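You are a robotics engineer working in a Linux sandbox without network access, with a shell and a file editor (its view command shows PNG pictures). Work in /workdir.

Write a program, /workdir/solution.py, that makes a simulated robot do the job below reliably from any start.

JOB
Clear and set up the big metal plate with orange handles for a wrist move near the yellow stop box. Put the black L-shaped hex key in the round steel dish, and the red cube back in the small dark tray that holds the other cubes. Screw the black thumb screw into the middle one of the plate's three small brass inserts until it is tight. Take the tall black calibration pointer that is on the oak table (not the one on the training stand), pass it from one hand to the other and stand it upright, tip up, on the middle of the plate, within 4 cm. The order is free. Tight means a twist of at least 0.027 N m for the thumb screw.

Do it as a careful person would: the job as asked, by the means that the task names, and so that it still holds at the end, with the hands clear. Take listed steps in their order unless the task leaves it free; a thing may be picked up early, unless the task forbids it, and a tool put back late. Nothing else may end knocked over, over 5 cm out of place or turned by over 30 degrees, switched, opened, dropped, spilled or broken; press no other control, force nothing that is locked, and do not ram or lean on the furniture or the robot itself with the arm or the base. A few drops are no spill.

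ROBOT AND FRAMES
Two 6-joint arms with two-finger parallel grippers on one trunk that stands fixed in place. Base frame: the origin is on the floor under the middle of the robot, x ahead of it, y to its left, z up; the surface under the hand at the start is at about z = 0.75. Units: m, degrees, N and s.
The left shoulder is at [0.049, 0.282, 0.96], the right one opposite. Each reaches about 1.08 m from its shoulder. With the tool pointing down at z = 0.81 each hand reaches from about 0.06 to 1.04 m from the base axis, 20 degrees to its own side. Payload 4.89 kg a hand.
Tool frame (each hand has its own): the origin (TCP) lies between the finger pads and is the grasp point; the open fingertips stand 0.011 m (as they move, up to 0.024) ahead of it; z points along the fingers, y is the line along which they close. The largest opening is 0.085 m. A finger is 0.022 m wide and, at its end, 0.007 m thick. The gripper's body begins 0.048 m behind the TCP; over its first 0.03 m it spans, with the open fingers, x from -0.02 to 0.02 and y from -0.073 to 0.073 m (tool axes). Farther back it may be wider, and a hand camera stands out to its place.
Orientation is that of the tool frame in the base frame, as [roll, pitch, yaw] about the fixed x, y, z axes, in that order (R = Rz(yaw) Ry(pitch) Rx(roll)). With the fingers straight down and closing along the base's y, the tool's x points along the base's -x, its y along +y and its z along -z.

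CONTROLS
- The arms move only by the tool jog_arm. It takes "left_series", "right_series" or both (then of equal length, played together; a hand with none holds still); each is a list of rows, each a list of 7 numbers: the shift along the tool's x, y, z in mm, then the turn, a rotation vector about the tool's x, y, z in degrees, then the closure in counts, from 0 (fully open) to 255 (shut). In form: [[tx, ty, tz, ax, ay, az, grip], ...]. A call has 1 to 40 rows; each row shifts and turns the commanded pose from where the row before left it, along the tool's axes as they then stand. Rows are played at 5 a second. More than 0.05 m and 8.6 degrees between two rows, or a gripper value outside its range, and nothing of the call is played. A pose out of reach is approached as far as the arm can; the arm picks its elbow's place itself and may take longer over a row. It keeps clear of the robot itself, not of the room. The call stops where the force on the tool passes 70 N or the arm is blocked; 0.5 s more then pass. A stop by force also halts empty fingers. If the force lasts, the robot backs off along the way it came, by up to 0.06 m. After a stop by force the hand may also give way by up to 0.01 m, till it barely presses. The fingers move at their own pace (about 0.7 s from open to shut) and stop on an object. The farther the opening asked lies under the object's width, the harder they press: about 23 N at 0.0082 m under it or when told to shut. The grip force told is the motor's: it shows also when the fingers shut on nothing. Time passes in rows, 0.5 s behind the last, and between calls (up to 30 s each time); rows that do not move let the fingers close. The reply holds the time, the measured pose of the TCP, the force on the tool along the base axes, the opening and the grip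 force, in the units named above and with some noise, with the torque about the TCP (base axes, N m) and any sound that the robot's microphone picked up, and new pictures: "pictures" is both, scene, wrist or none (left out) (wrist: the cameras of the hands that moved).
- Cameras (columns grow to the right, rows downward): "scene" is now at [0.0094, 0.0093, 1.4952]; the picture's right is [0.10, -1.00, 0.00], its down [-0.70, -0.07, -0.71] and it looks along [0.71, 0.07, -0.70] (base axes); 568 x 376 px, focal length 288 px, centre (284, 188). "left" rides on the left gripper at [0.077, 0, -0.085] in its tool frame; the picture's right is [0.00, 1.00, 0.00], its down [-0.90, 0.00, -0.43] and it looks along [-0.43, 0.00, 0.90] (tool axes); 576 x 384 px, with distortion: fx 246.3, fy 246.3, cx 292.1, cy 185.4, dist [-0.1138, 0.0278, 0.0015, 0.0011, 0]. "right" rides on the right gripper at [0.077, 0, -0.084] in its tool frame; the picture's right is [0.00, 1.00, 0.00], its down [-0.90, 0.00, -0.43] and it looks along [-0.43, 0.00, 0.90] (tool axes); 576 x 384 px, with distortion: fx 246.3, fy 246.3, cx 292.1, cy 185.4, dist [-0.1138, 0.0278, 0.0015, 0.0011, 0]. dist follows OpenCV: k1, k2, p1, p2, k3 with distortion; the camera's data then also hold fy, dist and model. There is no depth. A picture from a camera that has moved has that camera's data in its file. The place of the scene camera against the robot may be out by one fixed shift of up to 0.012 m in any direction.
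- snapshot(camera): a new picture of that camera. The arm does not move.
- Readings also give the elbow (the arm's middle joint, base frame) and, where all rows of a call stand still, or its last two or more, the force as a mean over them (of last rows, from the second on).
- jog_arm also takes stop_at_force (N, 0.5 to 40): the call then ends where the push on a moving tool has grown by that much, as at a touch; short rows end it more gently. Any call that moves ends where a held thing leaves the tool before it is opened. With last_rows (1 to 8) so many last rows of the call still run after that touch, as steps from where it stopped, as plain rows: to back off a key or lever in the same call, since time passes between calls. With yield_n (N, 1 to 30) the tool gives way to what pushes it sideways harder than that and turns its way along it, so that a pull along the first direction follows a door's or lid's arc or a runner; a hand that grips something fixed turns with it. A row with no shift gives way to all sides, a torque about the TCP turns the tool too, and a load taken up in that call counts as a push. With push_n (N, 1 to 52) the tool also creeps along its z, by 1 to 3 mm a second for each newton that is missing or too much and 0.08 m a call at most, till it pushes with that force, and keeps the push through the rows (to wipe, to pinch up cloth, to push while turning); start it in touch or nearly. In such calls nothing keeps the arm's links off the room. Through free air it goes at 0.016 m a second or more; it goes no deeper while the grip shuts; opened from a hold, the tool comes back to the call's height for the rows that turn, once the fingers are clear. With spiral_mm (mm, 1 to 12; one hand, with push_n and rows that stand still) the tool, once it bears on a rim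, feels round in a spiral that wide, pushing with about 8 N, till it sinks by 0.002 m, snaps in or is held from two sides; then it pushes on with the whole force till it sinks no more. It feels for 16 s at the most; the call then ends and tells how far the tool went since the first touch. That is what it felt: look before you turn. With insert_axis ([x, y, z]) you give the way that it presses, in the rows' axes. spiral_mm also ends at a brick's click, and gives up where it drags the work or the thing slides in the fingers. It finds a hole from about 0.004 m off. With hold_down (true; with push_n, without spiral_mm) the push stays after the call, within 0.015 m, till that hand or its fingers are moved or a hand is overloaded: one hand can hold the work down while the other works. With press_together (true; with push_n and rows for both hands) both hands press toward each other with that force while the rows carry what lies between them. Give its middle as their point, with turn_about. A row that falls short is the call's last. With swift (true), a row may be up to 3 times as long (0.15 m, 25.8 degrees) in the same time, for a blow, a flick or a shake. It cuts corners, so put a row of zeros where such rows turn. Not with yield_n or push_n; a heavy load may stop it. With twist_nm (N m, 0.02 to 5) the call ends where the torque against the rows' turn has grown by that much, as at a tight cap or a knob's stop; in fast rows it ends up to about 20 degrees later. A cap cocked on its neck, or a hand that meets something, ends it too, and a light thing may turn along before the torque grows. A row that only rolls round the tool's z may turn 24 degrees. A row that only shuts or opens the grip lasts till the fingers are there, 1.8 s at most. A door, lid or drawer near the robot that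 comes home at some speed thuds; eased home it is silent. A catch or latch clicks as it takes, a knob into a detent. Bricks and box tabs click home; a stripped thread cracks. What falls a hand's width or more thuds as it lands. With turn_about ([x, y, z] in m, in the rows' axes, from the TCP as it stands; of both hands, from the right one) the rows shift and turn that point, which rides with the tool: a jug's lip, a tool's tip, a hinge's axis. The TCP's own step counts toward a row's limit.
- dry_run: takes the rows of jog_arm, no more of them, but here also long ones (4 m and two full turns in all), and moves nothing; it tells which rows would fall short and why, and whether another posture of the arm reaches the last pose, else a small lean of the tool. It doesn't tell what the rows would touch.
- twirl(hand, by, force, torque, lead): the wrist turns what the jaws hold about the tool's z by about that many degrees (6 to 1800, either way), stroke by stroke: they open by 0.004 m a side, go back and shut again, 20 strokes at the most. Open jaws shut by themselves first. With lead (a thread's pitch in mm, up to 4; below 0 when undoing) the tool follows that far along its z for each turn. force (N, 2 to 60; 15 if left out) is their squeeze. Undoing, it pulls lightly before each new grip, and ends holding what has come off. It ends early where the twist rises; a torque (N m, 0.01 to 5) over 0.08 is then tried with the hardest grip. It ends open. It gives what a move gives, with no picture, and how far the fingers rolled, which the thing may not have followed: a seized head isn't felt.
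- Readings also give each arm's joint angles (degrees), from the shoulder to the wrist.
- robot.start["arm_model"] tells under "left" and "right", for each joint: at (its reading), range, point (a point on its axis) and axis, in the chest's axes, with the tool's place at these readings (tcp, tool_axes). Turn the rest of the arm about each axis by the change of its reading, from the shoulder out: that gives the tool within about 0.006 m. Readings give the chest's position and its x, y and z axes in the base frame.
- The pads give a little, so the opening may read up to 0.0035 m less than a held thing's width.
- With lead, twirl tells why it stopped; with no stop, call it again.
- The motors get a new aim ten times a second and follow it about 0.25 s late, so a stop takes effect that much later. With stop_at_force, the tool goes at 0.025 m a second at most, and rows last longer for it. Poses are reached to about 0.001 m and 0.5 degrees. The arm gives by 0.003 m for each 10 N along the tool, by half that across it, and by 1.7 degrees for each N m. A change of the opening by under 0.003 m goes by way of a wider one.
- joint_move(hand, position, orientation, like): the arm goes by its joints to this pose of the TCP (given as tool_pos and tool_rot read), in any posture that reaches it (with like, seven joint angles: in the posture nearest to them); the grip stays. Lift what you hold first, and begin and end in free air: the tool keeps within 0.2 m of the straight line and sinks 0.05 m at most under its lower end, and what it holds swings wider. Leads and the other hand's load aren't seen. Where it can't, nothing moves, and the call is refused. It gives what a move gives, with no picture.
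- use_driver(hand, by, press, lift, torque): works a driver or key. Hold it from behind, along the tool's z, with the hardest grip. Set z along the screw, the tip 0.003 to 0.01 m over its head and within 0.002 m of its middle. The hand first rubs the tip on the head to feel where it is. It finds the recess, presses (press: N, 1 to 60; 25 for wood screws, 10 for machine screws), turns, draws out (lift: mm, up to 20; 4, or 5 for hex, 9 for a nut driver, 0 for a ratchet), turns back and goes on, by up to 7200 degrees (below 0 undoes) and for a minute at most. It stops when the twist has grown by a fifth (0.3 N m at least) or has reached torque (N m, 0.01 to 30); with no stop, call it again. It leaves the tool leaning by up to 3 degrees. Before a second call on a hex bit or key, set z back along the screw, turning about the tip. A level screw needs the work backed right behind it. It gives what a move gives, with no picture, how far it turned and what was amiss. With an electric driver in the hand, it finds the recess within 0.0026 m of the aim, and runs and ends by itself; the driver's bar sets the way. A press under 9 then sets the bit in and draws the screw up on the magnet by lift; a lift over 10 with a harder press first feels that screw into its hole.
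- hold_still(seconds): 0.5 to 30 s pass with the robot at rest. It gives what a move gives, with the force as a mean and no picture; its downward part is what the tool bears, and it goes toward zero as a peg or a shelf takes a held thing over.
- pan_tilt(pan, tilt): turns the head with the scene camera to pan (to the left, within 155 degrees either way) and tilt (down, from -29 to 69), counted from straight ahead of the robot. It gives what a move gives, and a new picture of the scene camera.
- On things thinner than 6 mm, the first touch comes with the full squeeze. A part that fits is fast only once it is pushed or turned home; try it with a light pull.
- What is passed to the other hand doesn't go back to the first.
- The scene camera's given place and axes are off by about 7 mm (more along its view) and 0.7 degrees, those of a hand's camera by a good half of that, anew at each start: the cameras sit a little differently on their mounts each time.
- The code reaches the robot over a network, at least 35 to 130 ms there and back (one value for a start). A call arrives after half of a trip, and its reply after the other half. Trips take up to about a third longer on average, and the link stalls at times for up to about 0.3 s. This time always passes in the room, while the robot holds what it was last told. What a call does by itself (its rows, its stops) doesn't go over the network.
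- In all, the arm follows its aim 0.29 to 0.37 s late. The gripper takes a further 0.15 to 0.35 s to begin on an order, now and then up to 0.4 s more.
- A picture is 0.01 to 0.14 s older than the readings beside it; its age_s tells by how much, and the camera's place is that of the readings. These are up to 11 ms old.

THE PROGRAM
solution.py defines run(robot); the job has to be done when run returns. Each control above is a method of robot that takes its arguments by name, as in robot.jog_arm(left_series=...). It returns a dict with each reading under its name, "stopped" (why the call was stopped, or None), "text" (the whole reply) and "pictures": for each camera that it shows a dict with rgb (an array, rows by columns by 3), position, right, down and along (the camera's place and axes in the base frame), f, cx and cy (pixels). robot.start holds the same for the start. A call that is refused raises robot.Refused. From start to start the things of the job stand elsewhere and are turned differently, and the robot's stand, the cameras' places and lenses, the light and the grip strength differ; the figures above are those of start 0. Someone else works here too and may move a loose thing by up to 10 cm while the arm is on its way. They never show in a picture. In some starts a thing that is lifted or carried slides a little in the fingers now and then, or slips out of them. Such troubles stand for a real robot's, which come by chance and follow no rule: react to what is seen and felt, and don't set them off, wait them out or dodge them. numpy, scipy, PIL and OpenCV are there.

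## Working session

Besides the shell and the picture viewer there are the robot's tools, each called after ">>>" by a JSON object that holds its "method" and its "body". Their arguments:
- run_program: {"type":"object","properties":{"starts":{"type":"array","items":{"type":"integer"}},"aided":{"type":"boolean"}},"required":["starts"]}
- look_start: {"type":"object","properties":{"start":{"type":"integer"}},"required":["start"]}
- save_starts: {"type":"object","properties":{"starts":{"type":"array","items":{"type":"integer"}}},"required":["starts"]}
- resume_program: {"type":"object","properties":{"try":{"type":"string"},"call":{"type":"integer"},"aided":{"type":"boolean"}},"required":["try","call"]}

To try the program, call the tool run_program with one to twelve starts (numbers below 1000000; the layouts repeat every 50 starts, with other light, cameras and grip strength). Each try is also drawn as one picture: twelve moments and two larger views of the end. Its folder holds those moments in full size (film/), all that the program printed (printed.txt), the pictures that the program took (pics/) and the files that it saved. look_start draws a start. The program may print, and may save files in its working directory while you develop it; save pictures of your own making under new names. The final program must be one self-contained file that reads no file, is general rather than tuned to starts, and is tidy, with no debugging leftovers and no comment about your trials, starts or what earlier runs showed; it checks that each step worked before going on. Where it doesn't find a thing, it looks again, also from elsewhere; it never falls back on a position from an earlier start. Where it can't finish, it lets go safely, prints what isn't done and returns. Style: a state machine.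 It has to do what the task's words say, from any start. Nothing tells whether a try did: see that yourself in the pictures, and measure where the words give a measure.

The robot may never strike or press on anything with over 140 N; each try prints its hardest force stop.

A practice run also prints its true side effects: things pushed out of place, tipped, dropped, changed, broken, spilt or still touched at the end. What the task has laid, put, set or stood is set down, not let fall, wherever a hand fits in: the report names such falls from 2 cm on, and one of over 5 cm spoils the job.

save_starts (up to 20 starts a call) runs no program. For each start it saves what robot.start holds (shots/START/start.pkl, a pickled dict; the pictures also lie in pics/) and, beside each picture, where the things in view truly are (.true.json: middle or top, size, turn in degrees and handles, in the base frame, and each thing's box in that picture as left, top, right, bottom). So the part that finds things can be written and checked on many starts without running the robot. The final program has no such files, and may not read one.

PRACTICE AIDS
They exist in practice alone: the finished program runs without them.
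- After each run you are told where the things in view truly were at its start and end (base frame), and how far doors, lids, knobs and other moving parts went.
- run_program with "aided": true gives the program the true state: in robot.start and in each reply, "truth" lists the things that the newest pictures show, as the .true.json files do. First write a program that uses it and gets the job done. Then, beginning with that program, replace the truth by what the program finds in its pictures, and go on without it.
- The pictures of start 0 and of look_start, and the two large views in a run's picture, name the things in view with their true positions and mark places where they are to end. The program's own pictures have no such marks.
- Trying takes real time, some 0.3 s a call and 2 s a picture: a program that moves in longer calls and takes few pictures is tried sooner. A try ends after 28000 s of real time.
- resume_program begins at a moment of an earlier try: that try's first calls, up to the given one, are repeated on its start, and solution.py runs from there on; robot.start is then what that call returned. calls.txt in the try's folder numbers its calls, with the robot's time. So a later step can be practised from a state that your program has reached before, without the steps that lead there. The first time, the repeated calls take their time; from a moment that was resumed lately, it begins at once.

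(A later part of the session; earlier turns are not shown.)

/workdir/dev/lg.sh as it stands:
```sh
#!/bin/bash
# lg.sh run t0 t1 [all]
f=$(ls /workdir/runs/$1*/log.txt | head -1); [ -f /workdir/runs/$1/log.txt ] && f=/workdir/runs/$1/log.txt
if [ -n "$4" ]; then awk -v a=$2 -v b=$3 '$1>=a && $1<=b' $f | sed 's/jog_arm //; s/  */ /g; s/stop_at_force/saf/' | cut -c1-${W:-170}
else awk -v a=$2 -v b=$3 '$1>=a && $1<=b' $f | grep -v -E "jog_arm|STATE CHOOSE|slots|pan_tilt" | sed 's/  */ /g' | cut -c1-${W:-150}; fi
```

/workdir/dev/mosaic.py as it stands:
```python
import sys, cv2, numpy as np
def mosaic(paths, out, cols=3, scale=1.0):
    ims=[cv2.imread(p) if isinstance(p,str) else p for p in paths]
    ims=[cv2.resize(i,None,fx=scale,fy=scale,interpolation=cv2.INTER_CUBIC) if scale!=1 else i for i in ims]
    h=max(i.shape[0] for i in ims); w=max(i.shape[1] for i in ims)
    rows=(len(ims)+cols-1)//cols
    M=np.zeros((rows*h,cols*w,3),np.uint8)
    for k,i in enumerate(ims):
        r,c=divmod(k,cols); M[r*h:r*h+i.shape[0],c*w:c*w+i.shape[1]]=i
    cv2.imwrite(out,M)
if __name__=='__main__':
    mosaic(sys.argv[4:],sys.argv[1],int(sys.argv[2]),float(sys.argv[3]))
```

```bash
cd /workdir && for s in 108 113 116; do echo == $s; W=130 dev/lg.sh 019_start$s 0 2000 | grep -E "cube|tray" | grep -v "STATE FIND\|STATE RECOVER\|spot tray" | head -50; done
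```

```text
== 108
 74.5 spot red cube OK 0.94 at [0.8041 0.0882 0.7967] yaw 2 upright err [ 4.1 -1.8 -0.3] pic#12 cpu 0.5
 108.1 spot red cube OK 0.86 at [0.8003 0.0899 0.7967] yaw 0 upright err [ 0.3 -0.1 -0.3] pic#19 cpu 0.1
 113.4 spot3 red cube OK 0.82 at [0.8005 0.0899 0.7967] yaw 90 upright err [ 0.5 -0.1 -0.3] pic#19 cpu 0.3
 198.1 spot red cube OK 0.88 at [0.8002 0.0898 0.7967] yaw -0 upright err [ 0.2 -0.2 -0.3] pic#33 cpu 0.2
 204.8 spot3 red cube OK 0.80 at [0.8003 0.0898 0.7967] yaw 89 upright err [ 0.3 -0.2 -0.3] pic#33 cpu 0.3
 204.8 STATE PICK red cube
 214.8 track red cube OK 0.91 at [0.8003 0.0899 0.7967] yaw 89 upright err [ 0.3 -0.1 -0.3] pic#36 cpu 0.0
 218.3 track red cube OK 0.93 at [0.8006 0.0897 0.7967] yaw 90 upright err [ 0.6 -0.3 -0.3] pic#37 cpu 0.0
 222.5 track red cube OK 0.93 at [0.8008 0.0898 0.7967] yaw 90 upright err [ 0.8 -0.2 -0.3] pic#38 cpu 0.0
 236.9 SETBACK pick the red cube slipped out of the left hand
 246.6 spot red cube OK 0.88 at [0.7978 0.0866 0.7967] yaw 0 upright err [-0.2 0.6 -0.3] pic#40 cpu 0.1
 252.8 spot3 red cube OK 0.74 at [0.7977 0.0865 0.7967] yaw 89 upright err [-0.3 0.5 -0.3] pic#40 cpu 0.3
 252.8 STATE PICK red cube
 257.5 track red cube OK 0.74 at [0.7973 0.0864 0.7967] yaw 91 upright err [-0.7 0.4 -0.3] pic#43 cpu 0.0
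 261.0 track red cube OK 0.81 at [0.7976 0.0857 0.7967] yaw 91 upright err [-0.4 -0.3 -0.3] pic#44 cpu 0.0
 265.1 track red cube OK 0.72 at [0.7974 0.0849 0.7967] yaw 89 upright err [-0.6 -1.1 -0.3] pic#45 cpu 0.0
 279.9 SETBACK pick the red cube slipped out of the left hand
 288.3 spot red cube OK 0.92 at [0.7982 0.0872 0.7967] yaw 1 upright err [ 0.2 0.2 -0.3] pic#47 cpu 0.0
 288.3 STATE PICK red cube
 293.8 track red cube OK 0.94 at [0.7985 0.0866 0.7967] yaw 0 upright err [ 0.5 -0.4 -0.3] pic#48 cpu 0.0
 297.3 track red cube OK 0.96 at [0.7989 0.0864 0.7967] yaw 1 upright err [ 0.9 -0.6 -0.3] pic#49 cpu 0.0
 301.5 track red cube OK 0.93 at [0.7991 0.0867 0.7967] yaw 1 upright err [ 1.1 -0.3 -0.3] pic#50 cpu 0.0
 309.0 STATE PLACE red cube
 314.5 track tray OK 0.75 at [0.5122 0.2855 0.7577] yaw 180 upright err [ 0.2 0.5 -0.3] pic#51 cpu 0.0
 323.3 track tray OK 0.74 at [0.5125 0.2854 0.7577] yaw 180 upright err [ 0.5 0.4 -0.3] pic#52 cpu 0.0
 337.1 spot red cube OK 0.87 at [0.5282 0.2465 0.7836] yaw -1 upright PROPPED err [-1.8 1.5 15.6] pic#54 cpu 0.1
 343.2 spot3 red cube OK 0.65 at [0.53 0.246 0.7677] yaw 1 upright err [ 0. 1. -0.3] pic#54 cpu 0.3
 775.4 spot red cube OK 0.88 at [0.5288 0.2449 0.7735] yaw -0 upright PROPPED err [-1.2 -0.1 5.5] pic#75 cpu 0.2
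 781.5 spot3 red cube OK 0.66 at [0.5306 0.245 0.7723] yaw 0 upright PROPPED err [ 0.6 -0. 4.3] pic#75 cpu 0.3
 781.5 STATE PICK red cube
 781.5 SETBACK pick no room to take the red cube
 788.1 spot red cube OK 0.87 at [0.5287 0.2443 0.777 ] yaw 90 upright PROPPED err [-1.3 -0.7 9. ] pic#79 cpu 0.1
 793.8 spot3 red cube OK 0.66 at [0.5286 0.2453 0.7677] yaw -0 upright err [-1.4 0.3 -0.3] pic#79 cpu 0.4
== 113
 81.4 spot red cube OK 0.86 at [0.8472 0.0895 0.7966] yaw 9 upright err [-2.8 -0.5 -0.4] pic#12 cpu 1.4
 115.7 spot red cube OK 0.90 at [0.8507 0.0924 0.7888] yaw 90 upright PROPPED err [ 0.7 2.4 -8.2] pic#19 cpu 0.1
 118.9 spot2 red cube OK 0.83 at [0.8511 0.0905 0.7966] yaw -1 upright err [ 1.1 0.5 -0.4] pic#19 cpu 0.2
 201.1 spot red cube OK 0.90 at [0.8499 0.0905 0.7966] yaw -0 upright err [-0.1 0.5 -0.4] pic#32 cpu 0.1
 201.1 STATE PICK red cube
 211.6 track red cube OK 0.95 at [0.8506 0.0899 0.7966] yaw -1 upright err [ 0.6 -0.1 -0.4] pic#33 cpu 0.0
 215.4 track red cube OK 0.97 at [0.8511 0.0901 0.7966] yaw -0 upright err [ 1.1 0.1 -0.4] pic#34 cpu 0.0
 219.8 track red cube OK 0.96 at [0.8516 0.0903 0.7966] yaw -0 upright err [ 1.6 0.3 -0.4] pic#35 cpu 0.0
 231.2 STATE PLACE red cube
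 237.3 track tray OK 0.74 at [0.5621 0.2852 0.7576] yaw -0 upright err [ 0.1 0.2 -0.4] pic#36 cpu 0.0
 245.6 track tray OK 0.68 at [0.5623 0.2849 0.7576] yaw -0 upright err [ 0.3 -0.1 -0.4] pic#37 cpu 0.0
 261.6 spot red cube OK 0.89 at [0.5757 0.2451 0.7814] yaw 89 upright PROPPED err [-1.3 0.1 13.4] pic#39 cpu 0.1
 268.2 spot3 red cube OK 0.60 at [0.5772 0.2463 0.7676] yaw 3 upright err [ 0.2 1.3 -0.4] pic#39 cpu 0.3
 741.6 spot red cube OK 0.87 at [0.5758 0.2435 0.7777] yaw 90 upright PROPPED err [-1.2 -1.5 9.7] pic#60 cpu 0.2
 748.2 spot3 red cube OK 0.65 at [0.5777 0.2442 0.7736] yaw 89 upright PROPPED err [ 0.7 -0.8 5.6] pic#60 cpu 0.3
 748.2 STATE PICK red cube
 748.2 SETBACK pick no room to take the red cube
 755.1 spot red cube OK 0.87 at [0.5759 0.2434 0.7813] yaw -0 upright PROPPED err [-1.1 -1.6 13.3] pic#64 cpu 0.1
 761.3 spot3 red cube OK 0.61 at [0.5758 0.245 0.7676] yaw -1 upright err [-1.2 -0. -0.4] pic#64 cpu 0.4
== 116
 82.3 spot red cube OK 0.82 at [ 0.9025 -0.0105 0.797 ] yaw 8 upright err [ 2.5 -0.5 -0. ] pic#12 cpu 1.1
 122.5 spot red cube OK 0.88 at [ 0.9003 -0.0098 0.797 ] yaw 90 upright err [ 0.3 0.2 -0. ] pic#19 cpu 0.0
 241.3 spot red cube OK 0.96 at [ 0.9 -0.0103 0.797 ] yaw 1 upright err [ 0. -0.3 -0. ] pic#36 cpu 0.0
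 241.3 STATE PICK red cube
 244.5 track red cube OK 0.97 at [ 0.9005 -0.0101 0.797 ] yaw -0 upright err [ 0.5 -0.1 -0. ] pic#37 cpu 0.0
 249.3 track red cube OK 0.98 at [ 0.9007 -0.01 0.797 ] yaw -0 upright err [ 0.7 -0. -0. ] pic#38 cpu 0.0
 253.6 track red cube OK 0.98 at [ 0.9014 -0.0104 0.797 ] yaw -0 upright err [ 1.4 -0.4 -0. ] pic#39 cpu 0.0
 262.9 STATE PLACE red cube
 269.7 SETBACK place the red cube slipped out of the right hand
 278.0 spot red cube OK 0.96 at [ 0.8889 -0.0151 0.797 ] yaw 89 upright err [ 1.9 -0.1 -0. ] pic#41 cpu 0.0
 281.8 spot red cube OK 0.90 at [ 0.8875 -0.0146 0.797 ] yaw 0 upright err [ 0.5 0.4 -0. ] pic#42 cpu 0.0
 281.8 STATE PICK red cube
 287.8 track red cube OK 0.97 at [ 0.8878 -0.0152 0.797 ] yaw -0 upright err [ 0.8 -0.2 -0. ] pic#43 cpu 0.0
 293.8 track red cube OK 0.98 at [ 0.8881 -0.0149 0.797 ] yaw -0 upright err [ 1.1 0.1 -0. ] pic#44 cpu 0.0
 298.1 track red cube OK 0.99 at [ 0.8891 -0.0151 0.797 ] yaw -0 upright err [ 2.1 -0.1 -0. ] pic#45 cpu 0.0
 309.1 STATE PLACE red cube
 318.0 track tray OK 0.60 at [0.6123 0.1919 0.758 ] yaw -1 upright err [ 0.3 6.9 -0. ] pic#46 cpu 0.0
 327.1 track tray OK 0.46 at [0.6119 0.1972 0.758 ] yaw -0 upright err [-0.1 12.2 -0. ] pic#47 cpu 0.0
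 333.5 STATE SET_ASIDE red cube
 359.0 spot red cube OK 0.96 at [0.6172 0.0385 0.765 ] yaw -0 upright err [ 0.2 -0.5 -0. ] pic#49 cpu 0.0
 359.0 STATE PICK red cube
 368.6 track red cube OK 0.92 at [0.6174 0.0388 0.765 ] yaw -1 upright err [ 0.4 -0.2 -0. ] pic#50 cpu 0.0
 373.4 track red cube OK 0.94 at [0.6183 0.0388 0.765 ] yaw -0 upright err [ 1.3 -0.2 -0. ] pic#51 cpu 0.0
 377.7 track red cube OK 0.97 at [0.619 0.0385 0.765 ] yaw -1 upright err [ 2. -0.5 -0. ] pic#52 cpu 0.0
 389.9 STATE PLACE red cube
 394.4 track tray OK 0.67 at [0.6118 0.185 0.758 ] yaw 180 upright err [-0.2 0. -0. ] pic#53 cpu 0.0
 402.3 track tray OK 0.64 at [0.6118 0.1844 0.758 ] yaw 180 upright err [-0.2 -0.6 -0. ] pic#54 cpu 0.0
 417.3 spot red cube OK 0.87 at [0.626 0.1436 0.7827] yaw -1 upright PROPPED err [-2. -0.4 14.7] pic#56 cpu 0.1
 423.7 spot3 red cube OK 0.72 at [0.6277 0.144 0.7755] yaw 88 upright PROPPED err [-0.3 0. 7.5] pic#56 cpu 0.3
 423.7 STATE PICK red cube
 423.7 SETBACK pick no room to take the red cube
 430.2 spot red cube OK 0.87 at [0.6261 0.1433 0.7839] yaw -1 upright PROPPED err [-1.9 -0.7 15.9] pic#60 cpu 0.2
 436.2 spot3 red cube OK 0.73 at [0.628 0.1437 0.7757] yaw 87 upright PROPPED err [ 0. -0.3 7.7] pic#60 cpu 0.3
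 436.2 STATE PICK red cube
 436.2 SETBACK pick no room to take the red cube
 442.8 spot red cube OK 0.87 at [0.6261 0.1433 0.7829] yaw -1 upright PROPPED err [-1.9 -0.7 14.9] pic#64 cpu 0.1
 445.9 spot2 red cube OK 0.75 at [0.6276 0.1435 0.7777] yaw 87 upright PROPPED err [-0.4 -0.5 9.7] pic#64 cpu 0.2
 970.8 spot red cube OK 0.88 at [0.6267 0.1433 0.7789] yaw -0 upright PROPPED err [-1.3 -0.7 10.9] pic#96 cpu 0.1
 978.8 spot3 red cube OK 0.75 at [0.6271 0.1437 0.7743] yaw 0 upright PROPPED err [-0.9 -0.3 6.3] pic#96 cpu 0.3
 978.8 STATE PICK red cube
 978.8 SETBACK pick no room to take the red cube
 985.4 spot red cube OK 0.88 at [0.6266 0.1429 0.78 ] yaw 90 upright PROPPED err [-1.4 -1.1 12. ] pic#100 cpu 0.1
 993.1 spot3 red cube OK 0.67 at [0.6278 0.1433 0.768 ] yaw 0 upright err [-0.2 -0.7 -0. ] pic#100 cpu 0.2
 1014.7 spot red cube OK 0.88 at [0.6271 0.1442 0.7781] yaw -1 upright PROPPED err [-0.9 0.2 10.1] pic#107 cpu 0.2
 1020.3 spot3 red cube OK 0.80 at [0.6273 0.1442 0.7745] yaw -1 upright PROPPED err [-0.7 0.2 6.5] pic#107 cpu 0.3
 1020.3 STATE PICK red cube
 1020.3 SETBACK pick no room to take the red cube
 1026.8 spot red cube OK 0.87 at [0.6264 0.1437 0.7851] yaw -1 upright PROPPED err [-1.6 -0.3 17.1] pic#111 cpu 0.1
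 1032.5 spot3 red cube OK 0.82 at [0.6274 0.1438 0.7749] yaw 89 upright PROPPED err [-0.6 -0.2 6.9] pic#111 cpu 0.3
 1032.5 STATE PICK red cube
```

```bash
cd /workdir && for d in runs/01[2-9]_*; do [ -f $d/log.txt ] && awk '/STATE/ {st=$3" "$4$5} /lower ->/ {printf "%s %.1f\n", st, $4*1000}' $d/log.txt; done | sort -k1,2 -k3n | awk '{k=$1" "$2; a[k]=a[k]" "$3} END {for (k in a) print k":"a[k]}' | sort | cut -c1-600; W=190 dev/lg.sh 019_start119 0 2000 | grep -n -E "screw" | grep -v "STATE FIND\|STATE RECOVER" | cut -c1-150 | head -60
```

```text
PLACE hexkey: -6.3 -0.3 -0.3 -0.2 -0.1 -0.0 -0.0 0.0 0.1 0.1 0.1 0.1 0.2 0.2 0.2 0.2 0.2 0.3 0.3 0.3 0.3 0.3 0.3 0.3 0.3 0.4 0.4 0.4 0.4 0.4 0.5 0.5 0.5 0.6 0.6 0.7 0.9 1.2 1.5 3.6 4.7 5.8 9.7
PLACE pointer: -2.5 -1.4 -1.3 -1.2 -0.9 -0.7 -0.7 -0.6 -0.6 0.0 0.0 0.1 0.2 0.4 0.5 0.7 0.9 0.9 1.3 1.3 1.4 1.5 1.5 1.6 1.6 2.0 2.0 2.4 3.1 3.1 3.4 3.6 3.7 4.0 4.1 5.8 6.0 6.7 7.3 9.2
PLACE redcube: -0.0 0.1 0.3 0.4 3.9 4.5 5.6 5.8 5.8 5.9 5.9 5.9 6.0 6.0 6.1 6.2 6.2 6.2 6.2 6.3 6.3 6.3 6.3 6.4 6.6 6.6 6.8 6.8 6.9 7.0 7.0 7.1 7.1 7.3 7.3 7.3 7.4 7.4 7.5 7.6 8.6 9.1 11.0 11.3 12.9 13.0 13.1 22.3 22.5 42.0 42.3 42.4 42.9 43.0 43.2
SEAT thumbscrew: -5.4 -2.2 -1.9 -1.2 -1.1 -1.0 -0.9 -0.8 -0.7 -0.7 -0.6 -0.6 -0.5 -0.5 -0.5 -0.5 -0.4 -0.3 -0.3 -0.3 -0.3 -0.3 -0.2 -0.2 -0.2 -0.2 -0.1 -0.1 -0.1 0.1 0.2 0.3 0.4 0.5 0.6 0.6 0.8 1.4 1.5 1.5 2.3 3.6
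SET_ASIDE hexkey: -0.1 0.2 0.2
SET_ASIDE pointer: 1.2 1.2 1.3 2.2 13.9
SET_ASIDE redcube: -6.8 0.4 0.4 1.7 13.1
SET_ASIDE thumbscrew: -1.0 -0.2 -0.2 0.2 0.7 0.7 0.7 0.8 1.3 1.6 1.7 2.1
10: 76.7 spot thumb screw OK 1.09 at [0.5085 0.0711 0.7643] yaw -180 head down err [8.5 1.1 0.3] pic#12 cpu 1.1
15: 98.0 spot thumb screw OK 0.98 at [0.5002 0.0691 0.7643] yaw 2 upright err [ 0.2 -0.9 0.3] pic#16 cpu 0.1
16: 104.3 spot3 thumb screw OK 0.77 at [0.5002 0.0691 0.7643] yaw -3 upright err [ 0.2 -0.9 0.3] pic#16 cpu 0.7
95: 465.7 spot thumb screw OK 0.95 at [0.5008 0.0696 0.7643] yaw 4 upright err [ 0.8 -0.4 0.3] pic#66 cpu 0.1
96: 471.9 spot3 thumb screw OK 0.77 at [0.5071 0.065 0.7591] yaw -215 leaning err [ 7.1 -5. -4.9] pic#66 cpu 0.5
97: 471.9 STATE PICK thumb screw
98: 476.1 track thumb screw OK 0.87 at [0.5127 0.0594 0.7591] yaw -221 leaning err [ 12.7 -10.6 -4.9] pic#69 cpu 0.0
99: 481.9 track thumb screw OK 0.70 at [0.5135 0.0582 0.7591] yaw -221 leaning err [ 13.5 -11.8 -4.9] pic#70 cpu 0.0
100: 486.1 track thumb screw OK 0.72 at [0.5128 0.0538 0.7591] yaw -253 leaning err [ 12.8 -16.2 -4.9] pic#71 cpu 0.0
101: 495.0 STATE SEAT thumb screw
102: 512.1 SETBACK seat the thumb screw found no ground
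104: 513.6 STATE SEAT thumb screw
105: 531.3 SETBACK seat the thumb screw found no ground
107: 532.8 STATE SEAT thumb screw
108: 549.4 SETBACK seat the thumb screw found no ground
110: 550.9 STATE SEAT thumb screw
111: 566.4 SETBACK seat the thumb screw found no ground
114: 572.7 SETBACK recover the thumb screw slipped out of the left hand
117: 576.5 spot thumb screw OK 1.03 at [ 0.7838 -0.0249 0.7963] yaw -179 head down err [-1.2 -0.9 0.3] pic#72 cpu 0.2
118: 582.0 spot3 thumb screw OK 0.91 at [ 0.7835 -0.025 0.7963] yaw 178 head down err [-1.5 -1. 0.3] pic#72 cpu 0.7
119: 582.0 STATE PICK thumb screw
120: 589.7 track thumb screw OK 0.95 at [ 0.7865 -0.0252 0.7963] yaw 177 head down err [ 1.5 -1.2 0.3] pic#75 cpu 0.0
121: 592.1 track thumb screw OK 0.88 at [ 0.7863 -0.025 0.7963] yaw 175 head down err [ 1.3 -1. 0.3] pic#76 cpu 0.0
122: 596.4 track thumb screw OK 0.83 at [ 0.7844 -0.0243 0.7963] yaw 174 head down err [-0.6 -0.3 0.3] pic#77 cpu 0.0
123: 605.8 STATE SET_ASIDE thumb screw
126: 629.5 spot thumb screw OK 1.06 at [0.614 0.011 0.7615] yaw 89 lying err [ 0. -2. -0.5] pic#78 cpu 0.2
127: 635.8 spot3 thumb screw OK 0.86 at [0.6143 0.0109 0.7615] yaw -269 lying err [ 0.3 -2.1 -0.5] pic#78 cpu 0.6
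128: 635.8 STATE PICK thumb screw
129: 643.7 track thumb screw OK 0.95 at [0.6138 0.012 0.7615] yaw 90 lying err [-0.2 -1. -0.5] pic#81 cpu 0.0
130: 648.4 track thumb screw OK 0.84 at [0.6141 0.0115 0.7615] yaw 90 lying err [ 0.1 -1.5 -0.5] pic#82 cpu 0.0
131: 652.7 track thumb screw OK 0.98 at [0.6138 0.0108 0.7615] yaw 89 lying err [-0.2 -2.2 -0.5] pic#83 cpu 0.0
132: 662.2 STATE SEAT thumb screw
134: 668.9 SETBACK seat the thumb screw slipped out of the left hand
137: 671.8 spot thumb screw OK 0.92 at [0.6872 0.0725 0.7643] yaw -179 head down err [-3.8 -2.5 5.3] pic#84 cpu 0.2
138: 674.7 spot thumb screw OK 0.95 at [0.6861 0.0705 0.7643] yaw 3 upright err [-4.9 -4.5 5.3] pic#85 cpu 0.2
139: 681.0 spot3 thumb screw OK 0.89 at [0.6868 0.0722 0.7643] yaw -177 head down err [-4.2 -2.8 5.3] pic#85 cpu 0.5
140: 681.0 STATE PICK thumb screw
141: 686.1 track thumb screw OK 0.57 at [0.6901 0.0711 0.7643] yaw -177 head down err [-0.9 -3.9 5.3] pic#88 cpu 0.0
142: 689.7 track thumb screw OK 0.48 at [0.6874 0.0712 0.7643] yaw -173 head down err [-3.6 -3.8 5.3] pic#89 cpu 0.0
143: 693.8 track thumb screw OK 0.45 at [0.6991 0.0727 0.7643] yaw -173 head down err [ 8.1 -2.3 5.3] pic#90 cpu 0.0
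144: 702.8 STATE SET_ASIDE thumb screw
147: 724.5 spot thumb screw OK 1.07 at [0.5815 0.0112 0.7643] yaw 179 head down err [0.5 0.2 0.3] pic#91 cpu 0.1
148: 727.1 spot thumb screw OK 0.99 at [0.5816 0.0114 0.7643] yaw -177 head down err [0.6 0.4 0.3] pic#92 cpu 0.2
149: 733.4 spot3 thumb screw OK 0.96 at [0.5817 0.0114 0.7643] yaw -178 head down err [0.7 0.4 0.3] pic#92 cpu 0.5
150: 733.4 STATE PICK thumb screw
151: 740.5 track thumb screw OK 0.96 at [0.5812 0.0117 0.7643] yaw -177 head down err [0.2 0.7 0.3] pic#95 cpu 0.0
152: 743.0 track thumb screw OK 0.95 at [0.5814 0.0119 0.7643] yaw -174 head down err [0.4 0.9 0.3] pic#96 cpu 0.0
153: 747.2 track thumb screw OK 0.95 at [0.5816 0.0124 0.7643] yaw -174 head down err [0.6 1.4 0.3] pic#97 cpu 0.0
155: 758.1 SETBACK pick the thumb screw slipped out of the left hand
158: 764.0 spot thumb screw OK 1.04 at [0.5797 0.009 0.7643] yaw -178 head down err [-0.3 -1. 0.3] pic#98 cpu 0.2
159: 770.3 spot3 thumb screw OK 0.95 at [0.5796 0.009 0.7643] yaw 177 head down err [-0.4 -1. 0.3] pic#98 cpu 0.5
160: 770.3 STATE PICK thumb screw
161: 775.9 track thumb screw OK 0.96 at [0.5802 0.011 0.7643] yaw 178 head down err [0.2 1. 0.3] pic#101 cpu 0.0
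162: 779.5 track thumb screw OK 0.95 at [0.5801 0.0112 0.7643] yaw 178 head down err [0.1 1.2 0.3] pic#102 cpu 0.0
163: 783.7 track thumb screw OK 0.93 at [0.5799 0.0118 0.7643] yaw -176 head down err [-0.1 1.8 0.3] pic#103 cpu 0.0
164: 795.6 STATE SET_ASIDE thumb screw
167: 816.2 spot thumb screw OK 0.90 at [0.6117 0.0275 0.7615] yaw -52 lying err [ 1.7 0.5 -0.5] pic#104 cpu 0.2
168: 822.5 spot3 thumb screw OK 0.90 at [0.6105 0.0271 0.7615] yaw -44 lying err [ 0.5 0.1 -0.5] pic#104 cpu 0.7
169: 822.5 STATE PICK thumb screw
170: 832.9 track thumb screw OK 0.96 at [0.6093 0.0277 0.7615] yaw -44 lying err [-0.7 0.7 -0.5] pic#107 cpu 0.0
```

```bash
cd /workdir && cat dev/zoom.py dev/sp.py; python3 dev/zoom.py 019_start119 40 4 16 17 18 66 67 68 69 70 71
```

```text
"""zoom.py run half scale idx... : crops about the last fitted thing, raw and with outline"""
import sys
from lv import *
a=sys.argv; L=load(a[1]); half=int(a[2]); ims=[]
for i in map(int,a[4:]):
    e=L[i]; v=view(e); name,ok,pose,*_=e[3]['fits'][-1]
    c=np.round(v.project(carry(pose,np.vstack(THINGS[name].solid)).mean(0))).astype(int)
    for o in (False,True):
        im=cv2.copyMakeBorder(picture(i,e,o),half,half,half,half,0)
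        ims.append(im[c[1]:c[1]+2*half,c[0]:c[0]+2*half].copy())
mosaic(ims,'/workdir/dev/m.png',4,float(a[3]))
"""sp.py run thing idx,idx.. ... : Scene.spot on logged pictures (first single view, then all)"""
import sv
from sv import *
a=sys.argv; sv.RUN=a[1]; L=load(a[1]); ims=[]
for group in a[3:]:
    idx=list(map(int,group.split(','))); S,T=scene_of(L,idx[0]); t=T[a[2]]
    views=[view(L[i]) for i in idx]; t0=time.time()
    s1=S.spot(views[:1],t,t.position,.13); st1=t.stance
    s=S.spot(views,t,t.position,.045) if len(views)>1 else s1
    tr=[x['centre'] for x in L[idx[0]][3].get('truth',[]) if x['name']==NAMES[t.name]]
    pts=np.vstack(t.solid); e=carry(t.pose,(pts.min(0)+pts.max(0))/2)
    print(group,f'{s1:.2f} {st1} -> {s:.2f}',t.stance,t.propped,'err',((e-tr[0])*1000).round(1) if tr else e,'x',t.pose[:3,0].round(2),'y',t.pose[:3,1].round(2),f'{time.time()-t0:.1f}s')
    for v in views:
        im=bgr(v); draw(v,im,[carry(t.pose,p) for p in t.seen],(0,255,0)); c=np.round(v.project(e)).astype(int); h=80
        ims.append(cv2.copyMakeBorder(im,h,h,h,h,0)[c[1]:c[1]+2*h,c[0]:c[0]+2*h].copy())
mosaic(ims,'/workdir/dev/m.png',6,1.3)
```

View /workdir/dev/m.png

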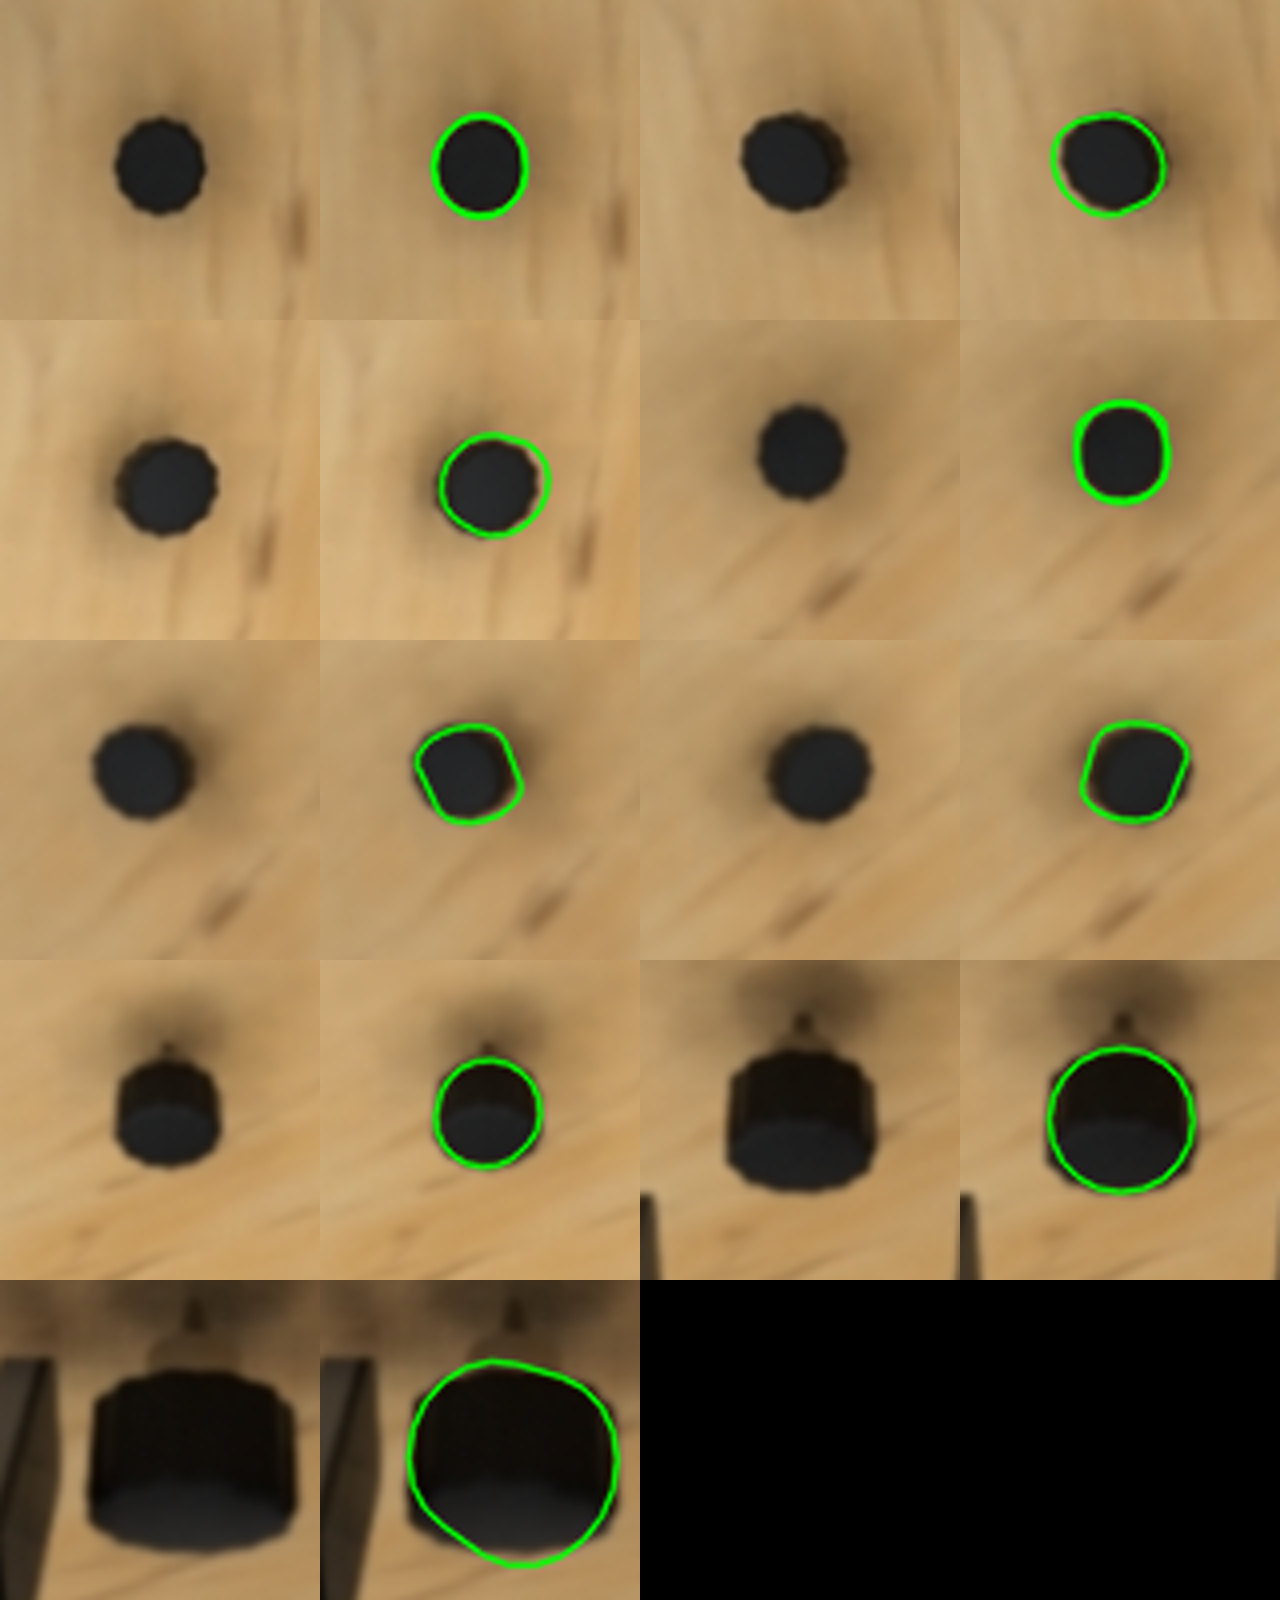

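```bash
cd /workdir/dev && cat sv.py lv.py; nproc; ls
```

```text
"""sv.py run thing idx,idx.. idx,idx.. : joint fits in logged pictures, all hypotheses"""
from lv import *
np.set_printoptions(precision=4,suppress=True,linewidth=200)
def scene_of(L,upto):
    S=Scene(); T={t.name:t for t in S.things}
    for e in L[:upto+1]:
        for name,ok,pose,stance,*_ in e[3].get('fits',[]):
            if ok: T[name].pose,T[name].stance=pose,stance
    txt=open(f'/workdir/runs/{RUN}/log.txt').read(); import re
    m=re.search(r'calibrated: plate \[([^\]]*)\] (\S+)',txt); S.plate.pose=frame([float(x) for x in m[1].split()],float(m[2]))
    return S,T
if __name__=='__main__':
    a=sys.argv; RUN=a[1]; L=load(RUN)
    for group in a[3:]:
        idx=list(map(int,group.split(','))); S,T=scene_of(L,idx[0]); t=T[a[2]]
        views=[view(L[i]) for i in idx]; sights=S.sights(views,t); R=[]; t0=time.time()
        for stance,g in search(*sights[0],t,t.stances,S.places(t,t.position,.03),9):
            pose,score=fit(sights,t,g,ON_GROUND); b=np.mean([t.bonus(v,pose) for v in views]); R.append((score+b,score,b,stance,pose))
        R.sort(key=lambda r:-r[0]); tr=[x['centre'] for x in L[idx[0]][3].get('truth',[]) if x['name']==NAMES[t.name]]
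        print(group,tr,f'{time.time()-t0:.1f}s'); seen=set()
        for r in R:
            k=(r[3],round((heading(r[4][:,1])-90)/20) if r[3] in('lying','leaning') else 0)
            if k in seen or len(seen)>5: continue
            seen.add(k); print(f'   {r[0]:.3f} {r[1]:.3f} {r[2]:.2f} {r[3]:10s} {wrap(heading(r[4][:,1])-90):.0f}',carry(r[4],[0,0,-.008] if t is S.screw else [0,0,0]))
"""lv.py run cols scale idx|tag ... : shows logged pictures with the fitted outlines"""
import pickle,sys,glob,time
exec('\n'.join(open(f).read() for f in sorted(glob.glob('/workdir/dev/src/[a-d]_*.py'))))
from mosaic import mosaic
THINGS={t.name:t for t in make_things()}
NAMES={'plate':'fixture plate','dish':'steel parts dish','tray':'cube tray','hex key':'hex key','red cube':'red practice cube','thumb screw':'thumb screw','pointer':'calibration pointer'}
def load(run):
    L=pickle.load(open(glob.glob(f'/workdir/runs/{run}*/log.pkl')[0] if '_' not in run else f'/workdir/runs/{run}/log.pkl','rb'))
    for e in L: e[2]['rgb']=cv2.imdecode(e[2]['rgb'],1)
    return L
def view(e):
    f=e[3].get('fits')
    return View(e[2],f[-1][4],f[-1][5]) if f else View(e[2],camera_pose(e[2]))
def bgr(v): return np.ascontiguousarray(v.rgb[...,::-1].clip(0,255).astype(np.uint8))
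def draw(v,im,parts,col):
    for p in parts: cv2.polylines(im,[cv2.convexHull(np.round(v.project(p)*16).astype(np.int32))],True,col,1,cv2.LINE_AA,4)
def picture(i,e,outline=True):
    v=view(e); im=bgr(v)
    for name,ok,pose,*_ in e[3].get('fits',[]):
        if pose is not None and outline: draw(v,im,[carry(pose,p) for p in THINGS[name].seen],(0,255,0) if ok else (0,0,255))
    cv2.putText(im,f'{i} {e[0]} {e[3]["t"]}',(5,15),0,0.5,(0,255,255),1); return im
if __name__=='__main__':
    a=sys.argv; L=load(a[1]); sel=a[4:]
    mosaic([picture(i,e,'raw' not in sel) for i,e in enumerate(L) if not sel or str(i) in sel or any(s in e[0] for s in sel)],'/workdir/dev/m.png',int(a[2]),float(a[3]))
2
base.py
build.py
cover.py
cover2.py
crop.py
dbg.py
e1.py
e2.py
e3.py
e4.py
e5.py
e6.py
e7.py
ed.py
geo.py
harness.py
hv.py
kin.py
lg.sh
logview.py
lv.py
m.png
m1.png
m2.png
mock.py
mosaic.py
o1.txt
o2.txt
sp.py
src
src_013
src_016
src_019
sv.py
t1.py
t2.py
t3.py
t_head.py
t_ik.py
t_wrist.py
tab.py
vt.py
zoom.py
```

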